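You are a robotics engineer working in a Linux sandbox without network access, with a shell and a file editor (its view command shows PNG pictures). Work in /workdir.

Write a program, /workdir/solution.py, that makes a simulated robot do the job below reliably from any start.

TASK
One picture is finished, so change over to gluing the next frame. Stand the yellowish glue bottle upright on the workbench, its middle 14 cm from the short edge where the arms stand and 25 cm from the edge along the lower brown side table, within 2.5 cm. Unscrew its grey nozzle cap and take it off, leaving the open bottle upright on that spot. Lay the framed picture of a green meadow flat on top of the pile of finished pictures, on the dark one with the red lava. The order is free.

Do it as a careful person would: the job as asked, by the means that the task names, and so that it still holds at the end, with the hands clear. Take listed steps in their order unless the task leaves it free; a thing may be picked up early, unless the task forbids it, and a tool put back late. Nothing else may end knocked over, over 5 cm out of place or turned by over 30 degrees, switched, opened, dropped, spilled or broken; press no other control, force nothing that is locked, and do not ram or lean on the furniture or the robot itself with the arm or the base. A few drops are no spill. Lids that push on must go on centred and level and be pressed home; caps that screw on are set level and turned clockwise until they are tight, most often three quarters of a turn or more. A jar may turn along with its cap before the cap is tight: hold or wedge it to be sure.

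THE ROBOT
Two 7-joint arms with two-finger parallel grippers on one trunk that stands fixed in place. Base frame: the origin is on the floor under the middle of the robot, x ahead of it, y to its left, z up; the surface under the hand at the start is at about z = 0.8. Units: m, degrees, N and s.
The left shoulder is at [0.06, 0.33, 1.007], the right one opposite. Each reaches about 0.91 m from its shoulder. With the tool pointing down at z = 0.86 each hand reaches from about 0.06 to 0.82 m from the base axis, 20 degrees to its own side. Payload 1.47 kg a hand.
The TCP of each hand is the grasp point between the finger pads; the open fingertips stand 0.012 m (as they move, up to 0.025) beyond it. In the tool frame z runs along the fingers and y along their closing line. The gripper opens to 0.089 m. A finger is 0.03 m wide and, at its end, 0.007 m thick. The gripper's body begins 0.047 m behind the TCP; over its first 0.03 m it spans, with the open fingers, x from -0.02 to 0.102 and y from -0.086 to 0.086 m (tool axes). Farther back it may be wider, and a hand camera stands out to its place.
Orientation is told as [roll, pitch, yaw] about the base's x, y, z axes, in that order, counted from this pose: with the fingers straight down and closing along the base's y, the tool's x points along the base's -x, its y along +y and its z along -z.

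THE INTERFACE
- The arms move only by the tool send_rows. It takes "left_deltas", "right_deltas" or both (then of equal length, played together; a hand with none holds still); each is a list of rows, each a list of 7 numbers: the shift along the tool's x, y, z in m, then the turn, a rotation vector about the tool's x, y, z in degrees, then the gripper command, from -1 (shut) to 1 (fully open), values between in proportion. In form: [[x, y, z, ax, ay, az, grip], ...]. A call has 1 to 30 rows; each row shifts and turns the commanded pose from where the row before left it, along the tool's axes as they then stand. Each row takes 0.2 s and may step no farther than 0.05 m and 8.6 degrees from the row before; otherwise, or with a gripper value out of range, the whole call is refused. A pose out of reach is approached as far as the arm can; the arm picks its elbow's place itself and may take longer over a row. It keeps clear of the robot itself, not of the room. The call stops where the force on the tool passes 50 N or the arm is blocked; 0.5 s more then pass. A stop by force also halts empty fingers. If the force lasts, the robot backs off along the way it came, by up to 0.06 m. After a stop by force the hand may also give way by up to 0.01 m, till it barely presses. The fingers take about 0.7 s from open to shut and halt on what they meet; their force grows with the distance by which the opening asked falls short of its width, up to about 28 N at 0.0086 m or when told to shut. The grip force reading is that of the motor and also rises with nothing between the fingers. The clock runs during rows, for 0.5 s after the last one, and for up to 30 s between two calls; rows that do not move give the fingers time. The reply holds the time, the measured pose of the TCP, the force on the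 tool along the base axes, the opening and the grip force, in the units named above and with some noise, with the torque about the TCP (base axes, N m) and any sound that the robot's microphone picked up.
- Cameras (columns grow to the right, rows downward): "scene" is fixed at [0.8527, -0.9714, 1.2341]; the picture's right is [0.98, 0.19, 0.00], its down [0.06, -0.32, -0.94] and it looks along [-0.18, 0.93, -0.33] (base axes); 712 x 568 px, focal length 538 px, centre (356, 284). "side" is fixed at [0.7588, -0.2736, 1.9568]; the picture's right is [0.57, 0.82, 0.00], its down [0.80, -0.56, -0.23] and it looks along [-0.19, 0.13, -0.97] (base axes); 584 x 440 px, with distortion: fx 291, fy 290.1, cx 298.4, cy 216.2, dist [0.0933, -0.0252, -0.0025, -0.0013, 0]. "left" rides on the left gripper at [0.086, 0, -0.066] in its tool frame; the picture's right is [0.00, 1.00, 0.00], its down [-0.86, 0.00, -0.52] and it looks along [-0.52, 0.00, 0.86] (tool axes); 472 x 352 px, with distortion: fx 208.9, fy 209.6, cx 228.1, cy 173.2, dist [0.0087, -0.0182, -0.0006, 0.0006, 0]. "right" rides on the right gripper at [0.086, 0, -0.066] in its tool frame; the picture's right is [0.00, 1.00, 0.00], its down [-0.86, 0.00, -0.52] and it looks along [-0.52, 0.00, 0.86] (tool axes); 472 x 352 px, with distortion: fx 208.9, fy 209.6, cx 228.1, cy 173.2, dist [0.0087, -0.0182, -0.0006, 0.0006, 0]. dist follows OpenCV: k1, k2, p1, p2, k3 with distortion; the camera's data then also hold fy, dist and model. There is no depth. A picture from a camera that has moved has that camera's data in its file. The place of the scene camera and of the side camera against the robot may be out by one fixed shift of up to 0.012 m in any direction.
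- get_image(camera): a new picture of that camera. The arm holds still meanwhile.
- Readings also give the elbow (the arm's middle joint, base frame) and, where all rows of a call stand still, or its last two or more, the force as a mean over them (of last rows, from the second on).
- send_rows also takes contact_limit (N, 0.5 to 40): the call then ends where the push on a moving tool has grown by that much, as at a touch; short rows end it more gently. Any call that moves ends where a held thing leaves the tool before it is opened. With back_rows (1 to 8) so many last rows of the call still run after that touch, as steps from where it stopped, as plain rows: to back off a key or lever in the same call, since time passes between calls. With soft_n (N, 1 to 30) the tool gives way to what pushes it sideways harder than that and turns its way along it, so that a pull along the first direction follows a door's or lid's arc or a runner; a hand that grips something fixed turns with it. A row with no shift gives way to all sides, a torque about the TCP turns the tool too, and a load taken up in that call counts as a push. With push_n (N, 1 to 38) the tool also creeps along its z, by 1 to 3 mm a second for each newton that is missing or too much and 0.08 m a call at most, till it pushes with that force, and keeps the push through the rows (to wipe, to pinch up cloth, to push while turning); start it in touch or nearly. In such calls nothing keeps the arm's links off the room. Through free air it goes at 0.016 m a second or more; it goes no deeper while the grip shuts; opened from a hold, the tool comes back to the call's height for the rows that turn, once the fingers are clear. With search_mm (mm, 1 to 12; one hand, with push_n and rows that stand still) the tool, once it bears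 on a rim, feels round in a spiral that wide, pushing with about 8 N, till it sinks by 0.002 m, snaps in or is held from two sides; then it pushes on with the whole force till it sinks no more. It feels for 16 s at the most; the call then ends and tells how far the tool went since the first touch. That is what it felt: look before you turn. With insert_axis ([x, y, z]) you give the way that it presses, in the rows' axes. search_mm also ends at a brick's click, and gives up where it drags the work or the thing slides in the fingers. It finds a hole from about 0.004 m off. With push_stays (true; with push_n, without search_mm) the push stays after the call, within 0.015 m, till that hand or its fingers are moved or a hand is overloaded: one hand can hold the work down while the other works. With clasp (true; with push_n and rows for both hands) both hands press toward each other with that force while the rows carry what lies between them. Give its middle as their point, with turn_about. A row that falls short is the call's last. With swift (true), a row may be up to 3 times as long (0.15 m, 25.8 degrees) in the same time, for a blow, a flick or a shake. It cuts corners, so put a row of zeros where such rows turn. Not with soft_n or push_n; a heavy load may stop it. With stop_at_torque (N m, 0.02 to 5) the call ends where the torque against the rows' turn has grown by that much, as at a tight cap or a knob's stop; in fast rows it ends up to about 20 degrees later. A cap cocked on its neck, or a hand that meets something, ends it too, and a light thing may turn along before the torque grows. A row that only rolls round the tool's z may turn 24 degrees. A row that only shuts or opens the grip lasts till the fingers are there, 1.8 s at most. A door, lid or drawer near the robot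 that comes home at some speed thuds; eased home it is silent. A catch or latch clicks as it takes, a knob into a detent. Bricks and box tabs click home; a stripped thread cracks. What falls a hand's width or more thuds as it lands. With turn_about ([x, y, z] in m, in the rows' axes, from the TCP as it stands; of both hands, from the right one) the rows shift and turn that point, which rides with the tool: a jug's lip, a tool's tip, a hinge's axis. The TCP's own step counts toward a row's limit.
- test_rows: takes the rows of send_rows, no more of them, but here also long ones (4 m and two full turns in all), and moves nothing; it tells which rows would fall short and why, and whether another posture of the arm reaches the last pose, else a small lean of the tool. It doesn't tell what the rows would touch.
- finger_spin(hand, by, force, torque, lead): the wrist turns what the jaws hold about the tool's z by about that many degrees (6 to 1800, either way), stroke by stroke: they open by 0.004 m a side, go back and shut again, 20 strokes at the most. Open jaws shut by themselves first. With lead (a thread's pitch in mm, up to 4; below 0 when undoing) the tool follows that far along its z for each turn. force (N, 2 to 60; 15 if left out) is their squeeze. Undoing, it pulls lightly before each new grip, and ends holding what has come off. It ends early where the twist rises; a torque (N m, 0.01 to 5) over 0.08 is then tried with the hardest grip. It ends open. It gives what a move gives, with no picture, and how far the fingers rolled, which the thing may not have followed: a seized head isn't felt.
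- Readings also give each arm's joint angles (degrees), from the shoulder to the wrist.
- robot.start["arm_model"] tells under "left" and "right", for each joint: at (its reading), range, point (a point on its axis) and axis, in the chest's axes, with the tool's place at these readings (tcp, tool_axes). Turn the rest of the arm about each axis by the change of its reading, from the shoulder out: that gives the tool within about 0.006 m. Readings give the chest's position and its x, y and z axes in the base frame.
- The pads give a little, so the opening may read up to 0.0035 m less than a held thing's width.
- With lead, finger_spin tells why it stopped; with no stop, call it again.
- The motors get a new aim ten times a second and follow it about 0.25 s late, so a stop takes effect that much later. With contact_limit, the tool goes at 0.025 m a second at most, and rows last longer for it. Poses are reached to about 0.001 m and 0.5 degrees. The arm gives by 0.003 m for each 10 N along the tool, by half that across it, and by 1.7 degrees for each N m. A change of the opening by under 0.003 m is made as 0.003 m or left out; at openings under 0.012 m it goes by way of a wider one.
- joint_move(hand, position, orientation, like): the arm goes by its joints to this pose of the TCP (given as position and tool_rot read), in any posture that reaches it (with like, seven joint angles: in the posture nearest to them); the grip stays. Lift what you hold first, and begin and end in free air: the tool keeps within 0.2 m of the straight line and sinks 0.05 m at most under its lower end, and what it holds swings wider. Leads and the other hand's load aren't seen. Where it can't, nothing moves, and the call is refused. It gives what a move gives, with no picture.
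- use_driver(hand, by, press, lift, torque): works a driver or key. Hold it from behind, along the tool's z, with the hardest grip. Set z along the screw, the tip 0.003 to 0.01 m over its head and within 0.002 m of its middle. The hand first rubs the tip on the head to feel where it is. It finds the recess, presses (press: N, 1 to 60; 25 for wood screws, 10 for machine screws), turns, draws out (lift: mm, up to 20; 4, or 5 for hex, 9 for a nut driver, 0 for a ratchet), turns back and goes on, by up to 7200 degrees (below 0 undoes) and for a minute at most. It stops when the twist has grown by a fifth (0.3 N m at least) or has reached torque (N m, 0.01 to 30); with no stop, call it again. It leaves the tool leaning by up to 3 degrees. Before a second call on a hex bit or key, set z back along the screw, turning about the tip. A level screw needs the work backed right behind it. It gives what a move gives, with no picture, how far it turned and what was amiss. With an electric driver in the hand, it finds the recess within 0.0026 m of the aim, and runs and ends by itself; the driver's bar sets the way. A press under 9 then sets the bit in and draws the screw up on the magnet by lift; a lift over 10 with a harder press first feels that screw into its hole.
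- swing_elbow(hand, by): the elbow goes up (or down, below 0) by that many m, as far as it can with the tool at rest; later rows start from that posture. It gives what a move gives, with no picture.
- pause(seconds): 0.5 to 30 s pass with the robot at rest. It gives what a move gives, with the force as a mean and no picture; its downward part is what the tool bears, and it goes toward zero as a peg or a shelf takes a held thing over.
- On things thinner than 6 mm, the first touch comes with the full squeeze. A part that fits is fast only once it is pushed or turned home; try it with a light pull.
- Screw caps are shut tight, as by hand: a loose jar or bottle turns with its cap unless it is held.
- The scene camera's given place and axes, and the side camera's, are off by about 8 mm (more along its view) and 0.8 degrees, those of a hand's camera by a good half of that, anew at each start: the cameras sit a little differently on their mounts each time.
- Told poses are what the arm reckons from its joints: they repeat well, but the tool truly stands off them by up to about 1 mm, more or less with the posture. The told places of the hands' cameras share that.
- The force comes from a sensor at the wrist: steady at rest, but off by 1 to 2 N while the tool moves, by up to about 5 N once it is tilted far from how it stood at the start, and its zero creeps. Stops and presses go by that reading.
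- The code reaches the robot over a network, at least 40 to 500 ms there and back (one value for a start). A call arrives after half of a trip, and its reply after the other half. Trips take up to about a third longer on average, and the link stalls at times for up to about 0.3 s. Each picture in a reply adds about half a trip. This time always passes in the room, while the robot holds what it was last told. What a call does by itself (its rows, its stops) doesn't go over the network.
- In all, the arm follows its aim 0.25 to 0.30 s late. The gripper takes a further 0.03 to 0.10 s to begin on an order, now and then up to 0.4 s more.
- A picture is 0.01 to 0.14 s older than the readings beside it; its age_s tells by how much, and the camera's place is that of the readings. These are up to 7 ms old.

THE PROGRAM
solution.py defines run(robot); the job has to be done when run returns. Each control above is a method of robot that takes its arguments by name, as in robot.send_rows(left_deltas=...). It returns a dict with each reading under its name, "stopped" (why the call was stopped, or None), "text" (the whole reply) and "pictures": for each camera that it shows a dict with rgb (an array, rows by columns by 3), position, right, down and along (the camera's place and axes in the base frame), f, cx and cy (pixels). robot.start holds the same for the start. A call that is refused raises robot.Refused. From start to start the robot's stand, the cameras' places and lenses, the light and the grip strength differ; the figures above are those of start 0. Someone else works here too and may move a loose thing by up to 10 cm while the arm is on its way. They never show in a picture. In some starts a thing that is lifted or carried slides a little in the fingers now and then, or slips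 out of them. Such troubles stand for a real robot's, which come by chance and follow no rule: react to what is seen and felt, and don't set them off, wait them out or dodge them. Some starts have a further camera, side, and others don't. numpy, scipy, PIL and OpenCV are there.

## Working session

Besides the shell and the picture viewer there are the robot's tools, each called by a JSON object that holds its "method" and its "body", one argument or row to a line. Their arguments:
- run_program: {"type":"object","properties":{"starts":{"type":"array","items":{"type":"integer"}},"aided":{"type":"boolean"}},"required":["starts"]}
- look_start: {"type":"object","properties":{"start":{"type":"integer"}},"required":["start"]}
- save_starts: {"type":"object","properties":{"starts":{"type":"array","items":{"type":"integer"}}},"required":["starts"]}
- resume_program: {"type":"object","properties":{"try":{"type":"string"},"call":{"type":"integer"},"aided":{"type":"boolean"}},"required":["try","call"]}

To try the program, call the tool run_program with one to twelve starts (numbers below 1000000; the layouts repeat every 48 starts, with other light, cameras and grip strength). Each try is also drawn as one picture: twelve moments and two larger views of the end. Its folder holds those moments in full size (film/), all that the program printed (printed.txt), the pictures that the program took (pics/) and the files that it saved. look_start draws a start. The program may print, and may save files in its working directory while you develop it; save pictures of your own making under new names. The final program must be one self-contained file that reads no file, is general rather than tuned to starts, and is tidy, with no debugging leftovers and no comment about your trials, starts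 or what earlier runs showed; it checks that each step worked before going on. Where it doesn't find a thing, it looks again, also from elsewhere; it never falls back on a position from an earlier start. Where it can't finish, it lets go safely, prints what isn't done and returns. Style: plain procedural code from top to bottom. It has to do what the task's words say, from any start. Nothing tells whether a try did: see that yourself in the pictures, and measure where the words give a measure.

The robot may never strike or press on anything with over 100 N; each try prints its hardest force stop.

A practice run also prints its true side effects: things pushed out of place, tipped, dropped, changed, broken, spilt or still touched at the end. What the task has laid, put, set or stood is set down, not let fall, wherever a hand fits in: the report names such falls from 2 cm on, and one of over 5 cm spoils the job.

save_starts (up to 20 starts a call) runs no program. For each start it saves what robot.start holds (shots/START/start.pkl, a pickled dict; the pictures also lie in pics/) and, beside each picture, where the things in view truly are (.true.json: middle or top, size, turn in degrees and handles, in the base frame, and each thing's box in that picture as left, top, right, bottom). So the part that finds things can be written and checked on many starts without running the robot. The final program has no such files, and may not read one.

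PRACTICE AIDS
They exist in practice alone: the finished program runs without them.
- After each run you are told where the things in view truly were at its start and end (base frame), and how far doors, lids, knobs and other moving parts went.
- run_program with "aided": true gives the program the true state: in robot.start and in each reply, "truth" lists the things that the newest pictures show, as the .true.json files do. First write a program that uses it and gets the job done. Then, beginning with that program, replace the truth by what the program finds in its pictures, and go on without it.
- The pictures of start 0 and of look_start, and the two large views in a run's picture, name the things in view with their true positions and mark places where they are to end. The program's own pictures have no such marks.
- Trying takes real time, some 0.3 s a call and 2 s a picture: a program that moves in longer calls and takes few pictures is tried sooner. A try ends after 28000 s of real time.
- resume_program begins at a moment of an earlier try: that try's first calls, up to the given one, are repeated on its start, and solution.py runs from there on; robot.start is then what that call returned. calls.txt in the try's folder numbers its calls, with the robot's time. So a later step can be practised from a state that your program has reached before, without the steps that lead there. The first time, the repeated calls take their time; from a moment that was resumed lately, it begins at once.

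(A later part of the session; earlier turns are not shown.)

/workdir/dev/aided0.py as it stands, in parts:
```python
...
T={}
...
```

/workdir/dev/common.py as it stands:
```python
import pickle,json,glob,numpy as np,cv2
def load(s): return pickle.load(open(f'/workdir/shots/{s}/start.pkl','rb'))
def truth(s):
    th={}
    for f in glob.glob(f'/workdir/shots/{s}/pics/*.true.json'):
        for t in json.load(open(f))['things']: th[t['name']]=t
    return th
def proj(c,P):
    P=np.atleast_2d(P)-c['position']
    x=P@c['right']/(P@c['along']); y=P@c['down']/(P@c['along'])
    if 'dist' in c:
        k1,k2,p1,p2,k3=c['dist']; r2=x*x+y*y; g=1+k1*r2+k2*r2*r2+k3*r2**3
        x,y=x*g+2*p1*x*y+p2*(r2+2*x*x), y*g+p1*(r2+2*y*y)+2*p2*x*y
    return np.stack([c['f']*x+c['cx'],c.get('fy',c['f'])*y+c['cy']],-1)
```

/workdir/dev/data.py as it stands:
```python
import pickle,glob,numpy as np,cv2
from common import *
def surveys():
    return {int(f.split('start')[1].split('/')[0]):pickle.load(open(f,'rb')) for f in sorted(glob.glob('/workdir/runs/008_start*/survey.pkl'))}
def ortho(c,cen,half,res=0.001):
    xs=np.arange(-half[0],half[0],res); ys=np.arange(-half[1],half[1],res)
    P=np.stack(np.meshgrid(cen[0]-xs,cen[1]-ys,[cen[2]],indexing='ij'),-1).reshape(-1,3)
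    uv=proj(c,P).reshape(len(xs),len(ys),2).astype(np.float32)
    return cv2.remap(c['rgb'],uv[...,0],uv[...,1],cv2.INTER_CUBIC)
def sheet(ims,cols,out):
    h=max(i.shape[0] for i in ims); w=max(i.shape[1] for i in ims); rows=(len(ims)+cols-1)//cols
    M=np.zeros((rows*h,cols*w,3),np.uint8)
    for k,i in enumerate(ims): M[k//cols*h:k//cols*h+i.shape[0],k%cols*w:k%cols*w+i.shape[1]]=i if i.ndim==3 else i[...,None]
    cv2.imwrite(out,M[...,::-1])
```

View /workdir/dev/m1.png

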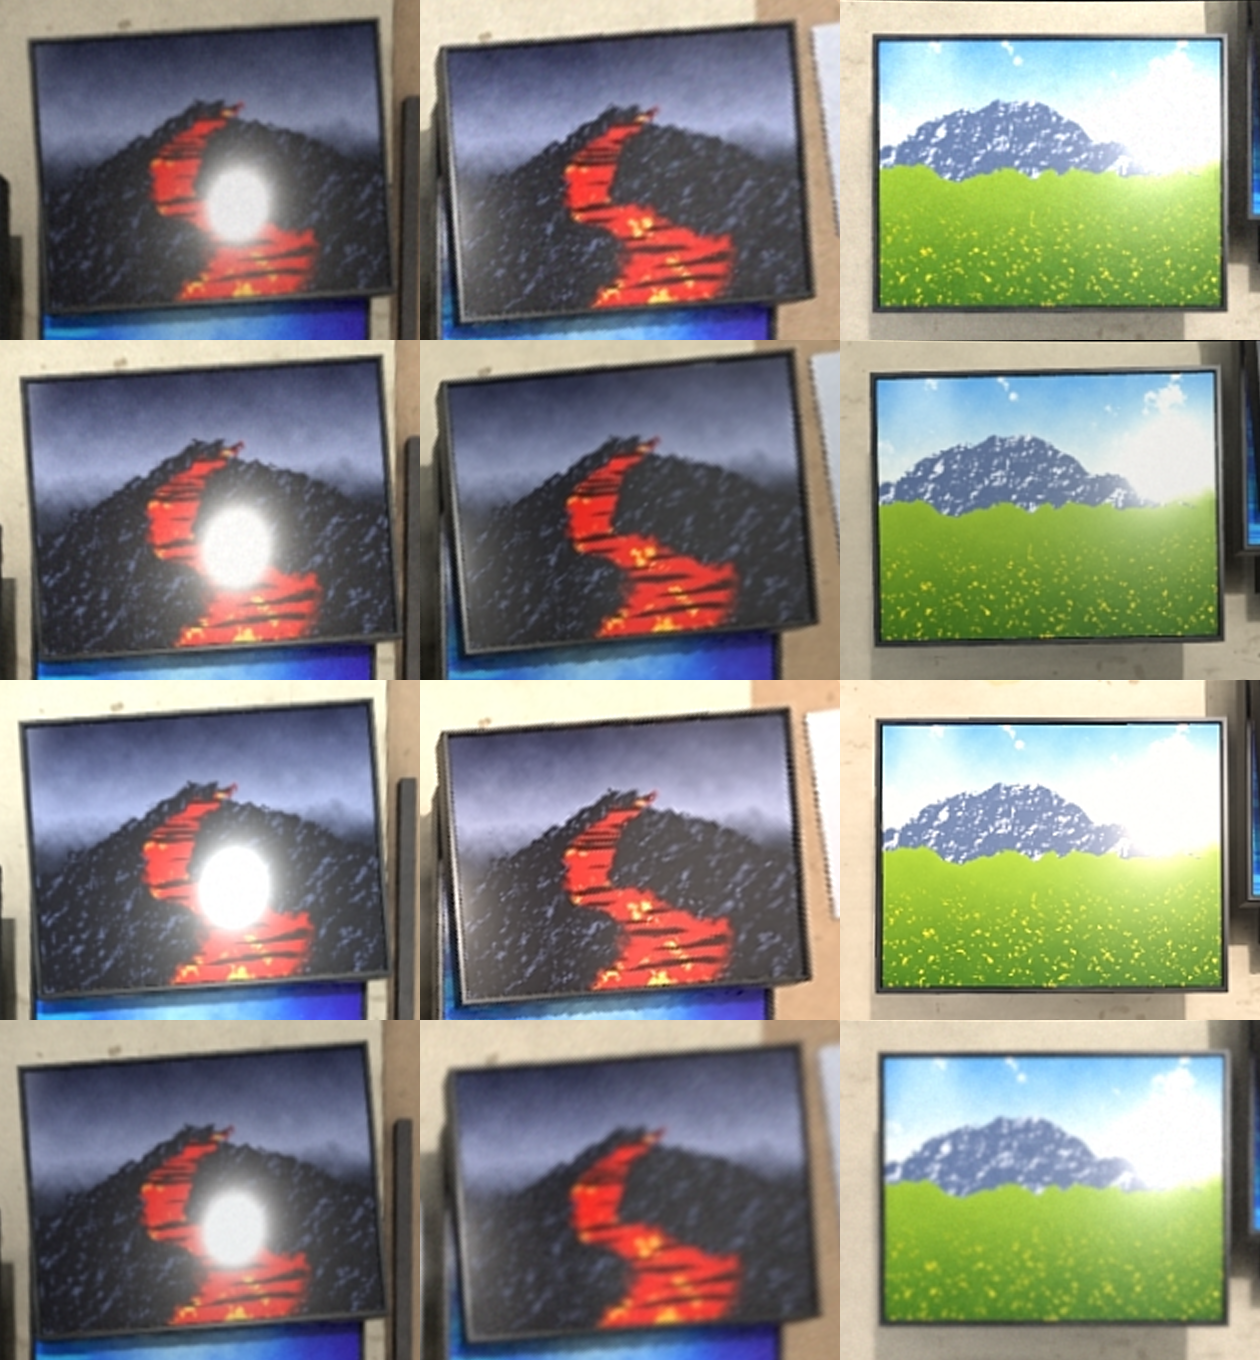

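```bash
cd /workdir/dev; cat > cal.py <<'E'
from data import *
from scipy.spatial.transform import Rotation as Rot
from scipy.optimize import least_squares
import time
np.set_printoptions(precision=2,suppress=True,linewidth=200)
def axes(c): return np.stack([c['right'],c['down'],c['along']],1)
def Kmat(c): return np.array([[c['f'],0,c['cx']],[0,c.get('fy',c['f']),c['cy']],[0,0,1]])
def dirs(c,uv):
    n=cv2.undistortPoints(np.asarray(uv,float).reshape(-1,1,2),Kmat(c),np.array(c['dist'],float)).reshape(-1,2)
    d=np.c_[n,np.ones(len(n))]; return d/np.linalg.norm(d,axis=1)[:,None]
def fixed(c,m):
    A=axes(c); B=A@Rot.from_rotvec(m[3:]).as_matrix()
    return dict(c,position=np.array(c['position'])+A@m[:3],right=B[:,0],down=B[:,1],along=B[:,2])
def feats(c):
    g=cv2.cvtColor(c['rgb'],cv2.COLOR_RGB2GRAY)
    kp,de=cv2.SIFT_create(contrastThreshold=0.015,enable_precise_upscale=True).detectAndCompute(g,None)
    return dirs(c,[k.pt for k in kp]),de
def gap(a,b,da,db):
    ra=da@axes(a).T; rb=db@axes(b).T; n=np.cross(ra,rb); s=np.linalg.norm(n,axis=1)
    base=np.array(b['position'])-a['position']
    ta=(np.cross(base,rb)*n).sum(1)/s**2; tb=(np.cross(base,ra)*n).sum(1)/s**2
    return n@base/s/np.hypot(ta,tb),ta,tb,s
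def calibrate(views,verbose=False):
    F=[feats(c) for c in views]; pairs=[]
    for i in range(len(views)):
        for j in range(i):
            ms=[m for m,n in cv2.BFMatcher().knnMatch(F[i][1],F[j][1],k=2) if m.distance<0.75*n.distance]
            if not ms: continue
            da=F[i][0][[m.queryIdx for m in ms]]; db=F[j][0][[m.trainIdx for m in ms]]
            e,ta,tb,s=gap(views[i],views[j],da,db)
            z=views[i]['position'][2]+ta*(da@axes(views[i]).T)[:,2]
            ok=(abs(e)<0.04)&(abs(z-0.83)<0.1)&(s>0.1)
            if ok.sum(): pairs.append((i,j,da[ok],db[ok]))
    def res(x):
        m={'left':x[:6],'right':x[6:]}; V=[fixed(c,m[c['hand']]) for c in views]
        return np.concatenate([gap(V[i],V[j],da,db)[0]/0.002 for i,j,da,db in pairs]+[x/np.tile([0.004]*3+[0.008]*3,2)*0.5])
    s=least_squares(res,np.zeros(12),loss='soft_l1',x_scale=0.005)
    s=least_squares(res,s.x,loss='cauchy',x_scale=0.005)
    if verbose:
        r=res(s.x)[:-12]; print('n',len(r),'med',np.median(abs(r))*0.002*209,[(i,j,len(a)) for i,j,a,b in pairs if len(a)>10])
    return {'left':s.x[:6],'right':s.x[6:]}
def allviews(d,names=('corner','pile1','pile2','meadow1','pile3','park')):
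    return [dict(d['start'][h],hand=h) for h in ('left','right')]+[d[k] for k in names]
if __name__=='__main__':
    D=surveys(); ims=[]; C={}
    for s,d in D.items():
        t=time.time(); m=calibrate(allviews(d),s==14); C[s]=m
        print(s,*[np.r_[m[h][:3]*1000,np.degrees(m[h][3:])] for h in m],'%.1fs'%(time.time()-t))
        if s in (14,15,16,18):
          for n,k in (('framed volcano picture','pile1'),('framed volcano picture','pile3'),('framed meadow picture','meadow1')):
            c=np.array(d['truth'][n]['centre'])+[0,0,0.011]
            im=ortho(fixed(d[k],m[d[k]['hand']]),c,(0.17,0.21),0.001)
            box=cv2.boxPoints(((210,170),(356,279),-(d['truth'][n]['yaw']+90)))
            cv2.polylines(im,[box.round().astype(int)],True,(255,0,255),1); ims.append(im)
    sheet(ims,3,'m1.png'); pickle.dump(C,open('cal.pkl','wb'))
E
python3 cal.py
```

```text
n 1033 med 0.1546007113631398 [(1, 0, 19), (2, 0, 13), (2, 1, 85), (3, 1, 24), (3, 2, 23), (4, 1, 29), (4, 2, 15), (4, 3, 132), (5, 0, 23), (5, 1, 27), (5, 2, 17), (5, 3, 65), (5, 4, 68), (6, 0, 15), (6, 1, 23), (6, 2, 16), (6, 3, 71), (6, 4, 63), (6, 5, 89), (7, 0, 40), (7, 2, 11), (7, 3, 33), (7, 4, 24), (7, 5, 35), (7, 6, 50)]
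14 [-0.14 -3.64  1.58 -0.19 -0.   -0.03] [-1.97  1.84 -4.76 -0.47  0.07 -0.41] 1.1s
15 [ 3.06  2.42 -2.89 -0.17 -0.2   0.99] [-2.17 -2.15 13.66  0.1   0.37  0.  ] 1.0s
16 [-1.17 -0.21 -1.12  0.4  -0.03  0.16] [ 1.97  0.81  0.19 -0.09  0.4  -0.06] 0.8s
17 [-1.7  -3.05 -6.53 -0.65  0.55 -0.16] [-0.69  2.89 -4.27  0.05  0.49 -0.82] 1.0s
18 [-1.95  3.47 -4.13 -0.12 -0.33 -0.13] [ 2.63  3.13 -2.    0.35  0.33  0.13] 1.0s
19 [ 2.7   2.54 -0.57 -0.23 -0.08  0.1 ] [ 2.87 -4.92 -0.43 -0.45  0.22  0.03] 1.0s
20 [ 3.61 -0.07 -0.27 -0.17 -0.02 -0.44] [-1.73  1.36  0.85  0.32  0.29  0.28] 1.0s
21 [ 4.51  2.97  2.43 -0.46  0.02 -0.28] [ 3.06  1.99  0.73  0.37 -0.36 -0.48] 1.1s
22 [ 1.19  2.74  5.84 -0.47 -0.31  0.15] [-5.23  0.71 11.08 -0.12 -0.26  0.23] 1.1s
23 [ 3.8  -0.93 -0.61 -0.07 -0.12  0.1 ] [ 1.64 -0.73  1.25 -0.24  0.15  0.18] 0.9s
```

View /workdir/dev/m1.png

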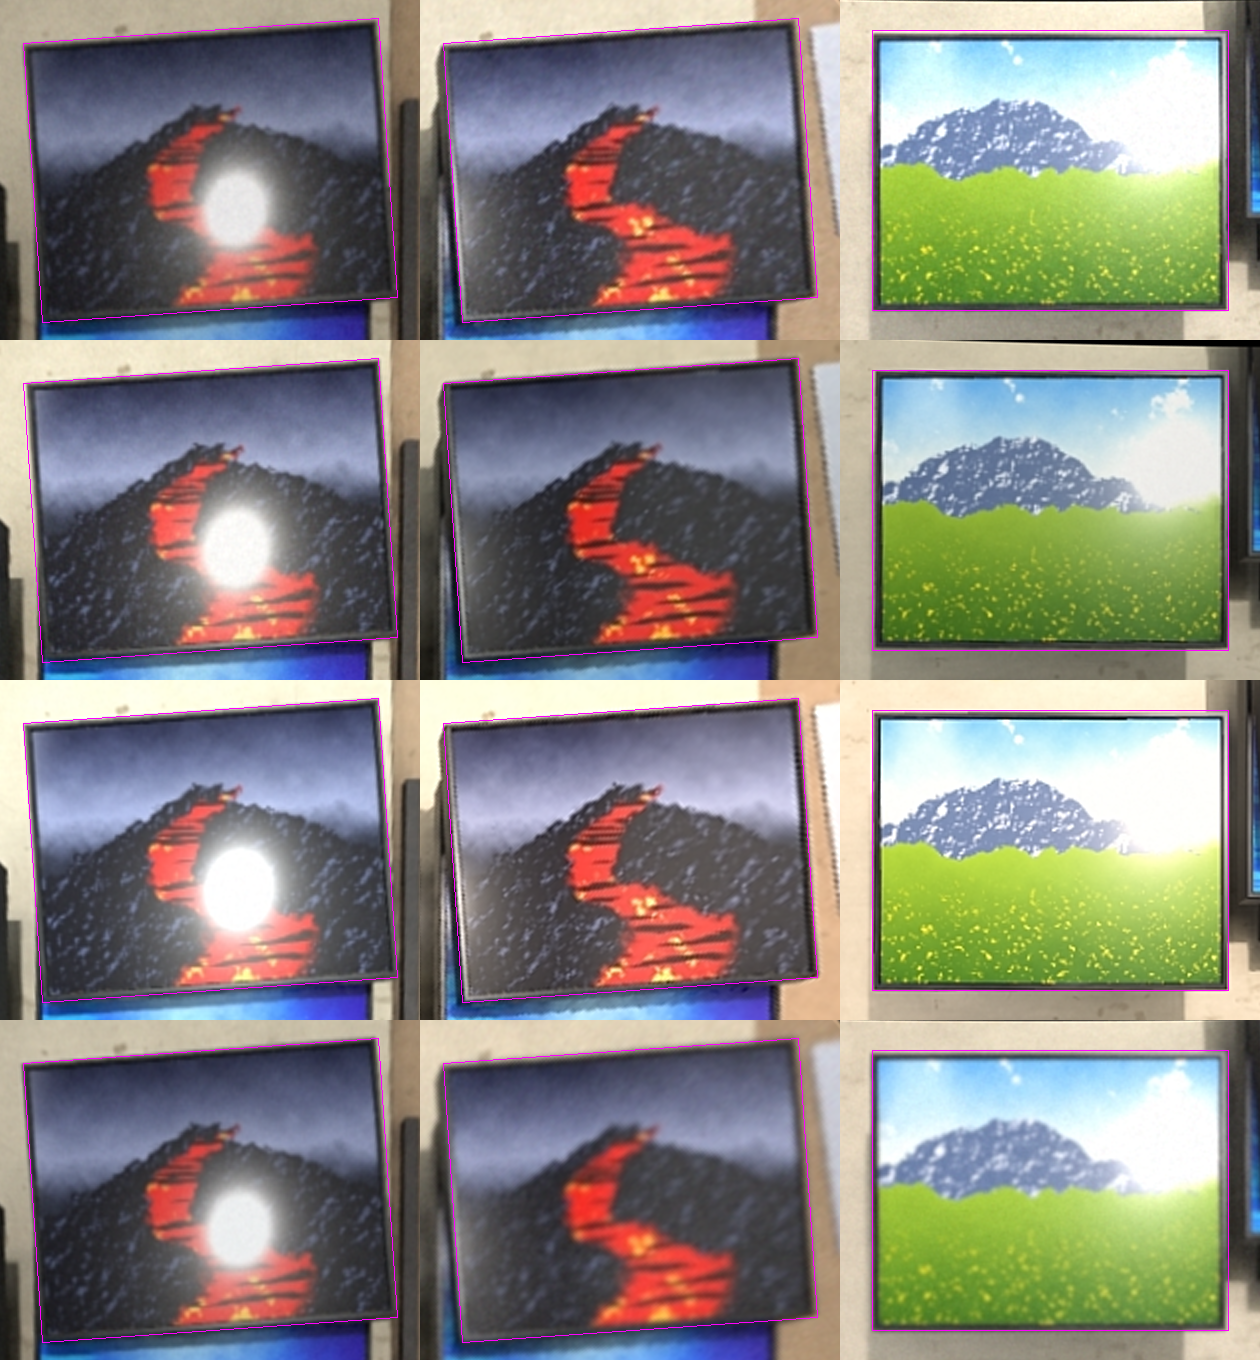

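```bash
cd /workdir/dev; cat > o2.py <<'E'
from cal import *
D=surveys(); C=pickle.load(open('cal.pkl','rb')); ims=[]
for s in (14,15,16,18,19,22):
    d=D[s]; w=np.array(d['truth']['workbench front']['top'])
    c=w+[-0.18,-0.39,0]
    im=ortho(fixed(d['corner'],C[s]['right']),c+[0.14,0.12,0],(0.22,0.23),0.001)
    cv2.drawMarker(im,(230+120,220+140),(255,0,255),cv2.MARKER_CROSS,9)
    for k in range(0,400,50):
        cv2.circle(im,(350,360-k),1,(255,0,255),-1); cv2.circle(im,(350-k,360),1,(255,0,255),-1)
    ims.append(im); print(s,c)
sheet(ims,3,'m1.png')
E
python3 o2.py
```

```text
14 [ 0.26 -0.42  0.8 ]
15 [ 0.31 -0.42  0.8 ]
16 [ 0.21 -0.42  0.8 ]
18 [ 0.31 -0.42  0.8 ]
19 [ 0.21 -0.42  0.8 ]
22 [ 0.26 -0.42  0.8 ]
```

View /workdir/dev/m1.png

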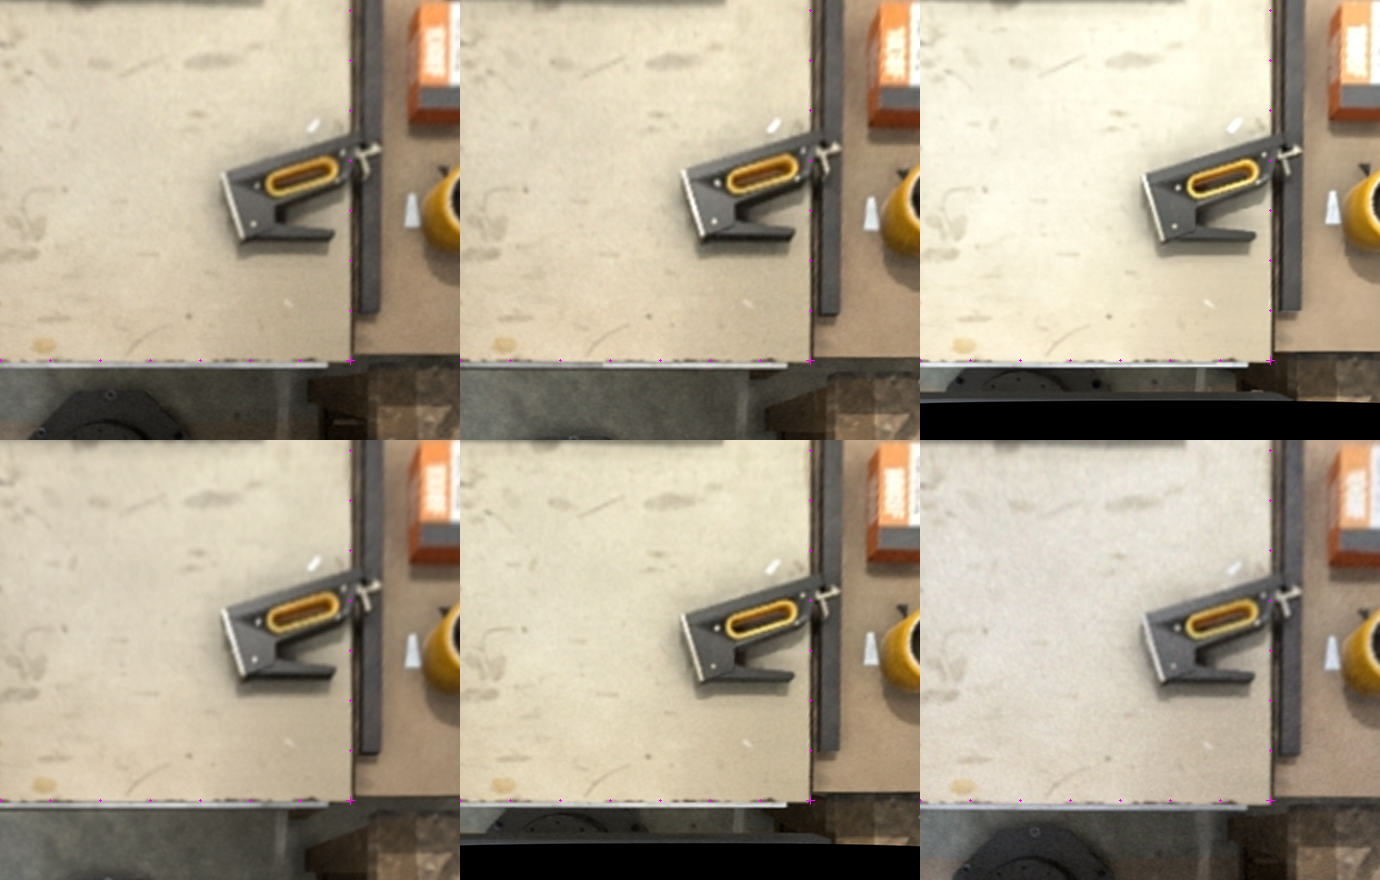

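```bash
cd /workdir/dev; cat > col.py <<'E'
from cal import *
D=surveys(); C=pickle.load(open('cal.pkl','rb'))
def at(c,P):
    uv=proj(c,P); ok=(uv[:,0]>2)&(uv[:,0]<c['rgb'].shape[1]-3)&(uv[:,1]>2)&(uv[:,1]<c['rgb'].shape[0]-3)
    if not ok.any(): return np.full(3,np.nan)
    im=cv2.GaussianBlur(c['rgb'].astype(float),(0,0),0.8); u=uv[ok].round().astype(int)
    return np.median(im[u[:,1],u[:,0]],0)
def ch(c): return '%3.0f %5.2f %5.2f'%(c[1],np.log(c[0]/c[1]),np.log(c[2]/c[1]))
for s,d in D.items():
    b=np.array(d['truth']['glue bottle']['centre']); cp=np.array(d['truth']['nozzle cap']['centre']); u=(cp-b)/np.linalg.norm(cp-b)
    for k in ('meadow1','bottle1','corner'):
        c=fixed(d[k],C[s][d[k]['hand']])
        G=np.array([[b[0]+i,b[1]+j,0.8] for i in np.arange(-0.13,-0.06,0.01) for j in np.arange(-0.1,0.1,0.01)])
        print(s,k[:6],'bench',ch(at(c,G)),'| body',ch(at(c,[b+u*t for t in (-0.02,0,0.02)])),'| collar',ch(at(c,[b+u*0.068])),'| noz',ch(at(c,[b+u*t for t in (0.085,0.09,0.1)])),'| tip',ch(at(c,[b+u*0.125])))
E
python3 col.py
cat > o3.py <<'E'
from cal import *
ims=[]
for s in range(48):
    d=load(s); b=np.array(truth(s)['glue bottle']['centre'])
    ims.append(ortho(d['pictures']['left'],b+[0.01,0.02,0],(0.075,0.11),0.0013))
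sheet(ims,8,'m1.png')
E
python3 o3.py
```

```text
14 meadow bench 197  0.08 -0.14 | body 213  0.10 -0.34 | collar 153  0.07  0.07 | noz 154  0.04  0.17 | tip 140  0.07 -0.09
14 bottle bench 173  0.08 -0.14 | body 184  0.11 -0.36 | collar 131  0.05  0.22 | noz 152  0.06  0.19 | tip 125  0.06 -0.07
14 corner bench 186  0.08 -0.15 | body 204  0.09 -0.35 | collar 144  0.13 -0.17 | noz 143  0.07  0.04 | tip  93  0.07  0.01
15 meadow bench 154  0.07 -0.16 | body 167  0.09 -0.39 | collar 121  0.06  0.03 | noz 120  0.05  0.12 | tip 141  0.05 -0.10
15 bottle bench 196  0.08 -0.15 | body 208  0.09 -0.38 | collar 144  0.04  0.19 | noz 132  0.05  0.14 | tip 211  0.05 -0.12
15 corner bench 192  0.07 -0.15 | body 207  0.09 -0.37 | collar 140  0.13 -0.18 | noz 139  0.08  0.03 | tip  75  0.05 -0.01
16 meadow bench 211  0.12 -0.18 | body 226  0.12 -0.38 | collar 159  0.11  0.03 | noz 163  0.10  0.13 | tip 138  0.12 -0.13
16 bottle bench 220  0.12 -0.18 | body 230  0.10 -0.39 | collar 161  0.09  0.19 | noz 178  0.10  0.17 | tip 116  0.12 -0.08
16 corner bench 220  0.05 -0.13 | body 231  0.05 -0.32 | collar 161  0.10 -0.16 | noz 155  0.04  0.10 | tip nan   nan   nan
17 meadow bench 204  0.08 -0.16 | body 218  0.10 -0.36 | collar 145  0.07  0.12 | noz 152  0.06  0.12 | tip 172  0.07 -0.12
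17 bottle bench 190  0.09 -0.16 | body 200  0.11 -0.38 | collar 141  0.05  0.20 | noz 155  0.05  0.14 | tip 165  0.06 -0.10
17 corner bench 205  0.06 -0.13 | body 225  0.07 -0.34 | collar 151  0.12 -0.16 | noz 159  0.07  0.07 | tip 117  0.04  0.01
18 meadow bench 198  0.09 -0.14 | body 212  0.11 -0.35 | collar 145  0.08  0.05 | noz 150  0.06  0.13 | tip 162  0.07 -0.10
18 bottle bench 192  0.09 -0.14 | body 201  0.11 -0.36 | collar 134  0.07  0.23 | noz 150  0.07  0.18 | tip 157  0.07 -0.08
18 corner bench 193  0.07 -0.13 | body 210  0.08 -0.35 | collar 133  0.13 -0.17 | noz 151  0.06  0.03 | tip  93  0.05  0.03
19 meadow bench 191  0.04 -0.11 | body 206  0.05 -0.31 | collar 145  0.02  0.10 | noz 147  0.01  0.18 | tip 157  0.01 -0.07
19 bottle bench 205  0.04 -0.12 | body 219  0.06 -0.33 | collar 155  0.00  0.24 | noz 160 -0.00  0.24 | tip 129  0.01 -0.03
19 corner bench 196  0.07 -0.15 | body 217  0.08 -0.34 | collar 150  0.12 -0.19 | noz 148  0.05  0.05 | tip nan   nan   nan
20 meadow bench 180  0.08 -0.14 | body 195  0.09 -0.35 | collar 132  0.07  0.04 | noz 136  0.06  0.17 | tip 138  0.06 -0.10
20 bottle bench 187  0.08 -0.15 | body 195  0.10 -0.37 | collar 138  0.05  0.22 | noz 148  0.04  0.22 | tip 100  0.07 -0.05
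20 corner bench 157  0.10 -0.14 | body 169  0.11 -0.36 | collar 121  0.14 -0.17 | noz 117  0.07  0.06 | tip  69  0.07 -0.03
21 meadow bench 254  0.00 -0.16 | body 253  0.00 -0.28 | collar 198  0.03 -0.02 | noz 193  0.03  0.12 | tip 195  0.02 -0.11
21 bottle bench 227  0.05 -0.19 | body 238  0.06 -0.39 | collar 165  0.02  0.18 | noz 173  0.02  0.18 | tip 134  0.05 -0.10
21 corner bench 184  0.06 -0.15 | body 195  0.07 -0.34 | collar 135  0.13 -0.17 | noz 132  0.07  0.03 | tip nan   nan   nan
22 meadow bench 208  0.06 -0.12 | body 221  0.07 -0.32 | collar 158  0.05  0.10 | noz 162  0.03  0.17 | tip 149  0.04 -0.06
22 bottle bench 212  0.06 -0.12 | body 223  0.08 -0.34 | collar 153  0.02  0.21 | noz 160  0.03  0.24 | tip 161  0.03 -0.05
22 corner bench 197  0.06 -0.09 | body 214  0.05 -0.29 | collar 149  0.10 -0.12 | noz 147  0.04  0.11 | tip nan   nan   nan
23 meadow bench 195  0.05 -0.14 | body 210  0.08 -0.35 | collar 138  0.04  0.07 | noz 144  0.04  0.17 | tip 152  0.03 -0.10
23 bottle bench 179  0.06 -0.15 | body 191  0.08 -0.35 | collar 131  0.03  0.22 | noz 136  0.02  0.22 | tip  90  0.05 -0.05
23 corner bench 198  0.07 -0.14 | body 219  0.07 -0.33 | collar 149  0.12 -0.17 | noz 150  0.05  0.04 | tip nan   nan   nan
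```

View /workdir/dev/m1.png

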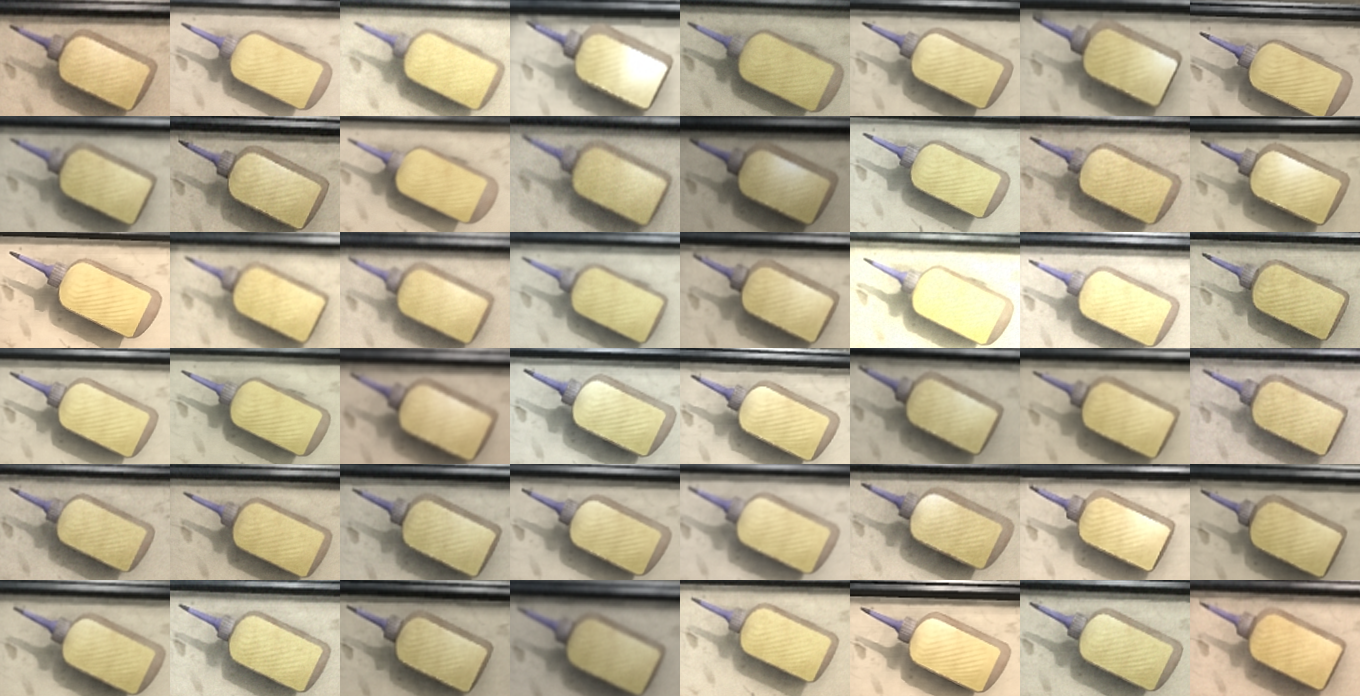

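```bash
cd /workdir/dev; cat > o4.py <<'E'
from cal import *
from scipy.ndimage import map_coordinates as mc
print({(load(s)['pictures'][h].get('model'),load(s)['pictures'][h]['rgb'].shape,round(load(s)['pictures'][h]['f']/10)) for s in range(48) for h in('left','right')})
D=surveys(); C=pickle.load(open('cal.pkl','rb'))
ts=np.arange(-0.016,0.0141,0.002); print(' '*16,(ts*1000).round())
for k,nm in (('meadow1','framed meadow picture'),('pile1','framed volcano picture')):
  for side in range(4):
    acc=[]
    for s,d in D.items():
        c=fixed(d[k],C[s][d[k]['hand']]); T=d['truth'][nm]; a=np.radians(T['yaw']+90+90*side)
        n=np.array([np.cos(a),np.sin(a),0]); t=np.array([-n[1],n[0],0]); h,l=((0.1395,0.178),(0.178,0.1395))[side%2]
        P=np.array(T['centre'])+[0,0,0.011]+(h+ts)[:,None,None]*n+np.linspace(-l*.9,l*.9,30)[None,:,None]*t
        uv=proj(c,P.reshape(-1,3)); acc.append(np.median(mc(c['rgb'].max(2).astype(float),uv.T[::-1],order=1).reshape(len(ts),-1),1))
    print('%-8s'%k,['far  ','left ','near ','right'][side],np.mean(acc,0).round())
ims=[]
for s in (14,17,20):
    d=D[s]; b=np.array(d['truth']['glue bottle']['centre']); cp=np.array(d['truth']['nozzle cap']['centre']); u=(cp-b)/np.linalg.norm(cp-b); n=np.array([-u[1],u[0],0])
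    for k in ('bottle1','meadow1'):
        c=fixed(d[k],C[s]['left'])
        P=b+np.arange(-0.08,0.14,1/3000)[None,:,None]*u+np.arange(-0.05,0.05,1/3000)[:,None,None]*n
        uv=proj(c,P.reshape(-1,3)).reshape(*P.shape[:2],2).astype(np.float32); im=cv2.remap(c['rgb'],uv[...,0],uv[...,1],cv2.INTER_CUBIC)
        for i in range(0,660,30):
            for j in range(0,300,30): cv2.circle(im,(i,j),2 if i==240 or j==150 else 0,(255,0,0),-1)
        ims.append(im)
sheet(ims,2,'m1.png')
E
python3 o4.py
```

```text
{('radial', (352, 472, 3), 21)}
                 [-16. -14. -12. -10.  -8.  -6.  -4.  -2.   0.   2.   4.   6.   8.  10.  12.  14.]
meadow1  far   [251. 250. 244. 206. 122.  90. 116. 169. 223. 236. 237. 236. 237. 237. 237. 238.]
meadow1  left  [204. 202. 201. 178. 112.  73.  79. 115. 172. 201. 213. 219. 222. 224. 225. 226.]
meadow1  near  [143. 141. 139. 136. 114.  82.  77.  79. 101. 136. 147. 149. 149. 150. 151. 152.]
meadow1  right [239. 235. 230. 215. 167. 116. 140. 154. 116.  72.  61.  61.  62.  65.  66.  66.]
pile1    far   [ 86.  83.  77.  65.  54.  59.  90. 138. 185. 213. 221. 221. 222. 222. 222. 223.]
pile1    left  [ 87.  84.  84.  83.  77.  70.  81. 115. 159. 191. 201. 201. 201. 201. 202. 202.]
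pile1    near  [ 81.  79.  74.  73.  75.  83.  93.  88.  72.  76.  91. 105. 115. 121. 130. 152.]
pile1    right [ 83.  85.  84.  77.  64.  59.  76. 106. 137. 143. 125. 114. 109. 100.  86.  80.]
```

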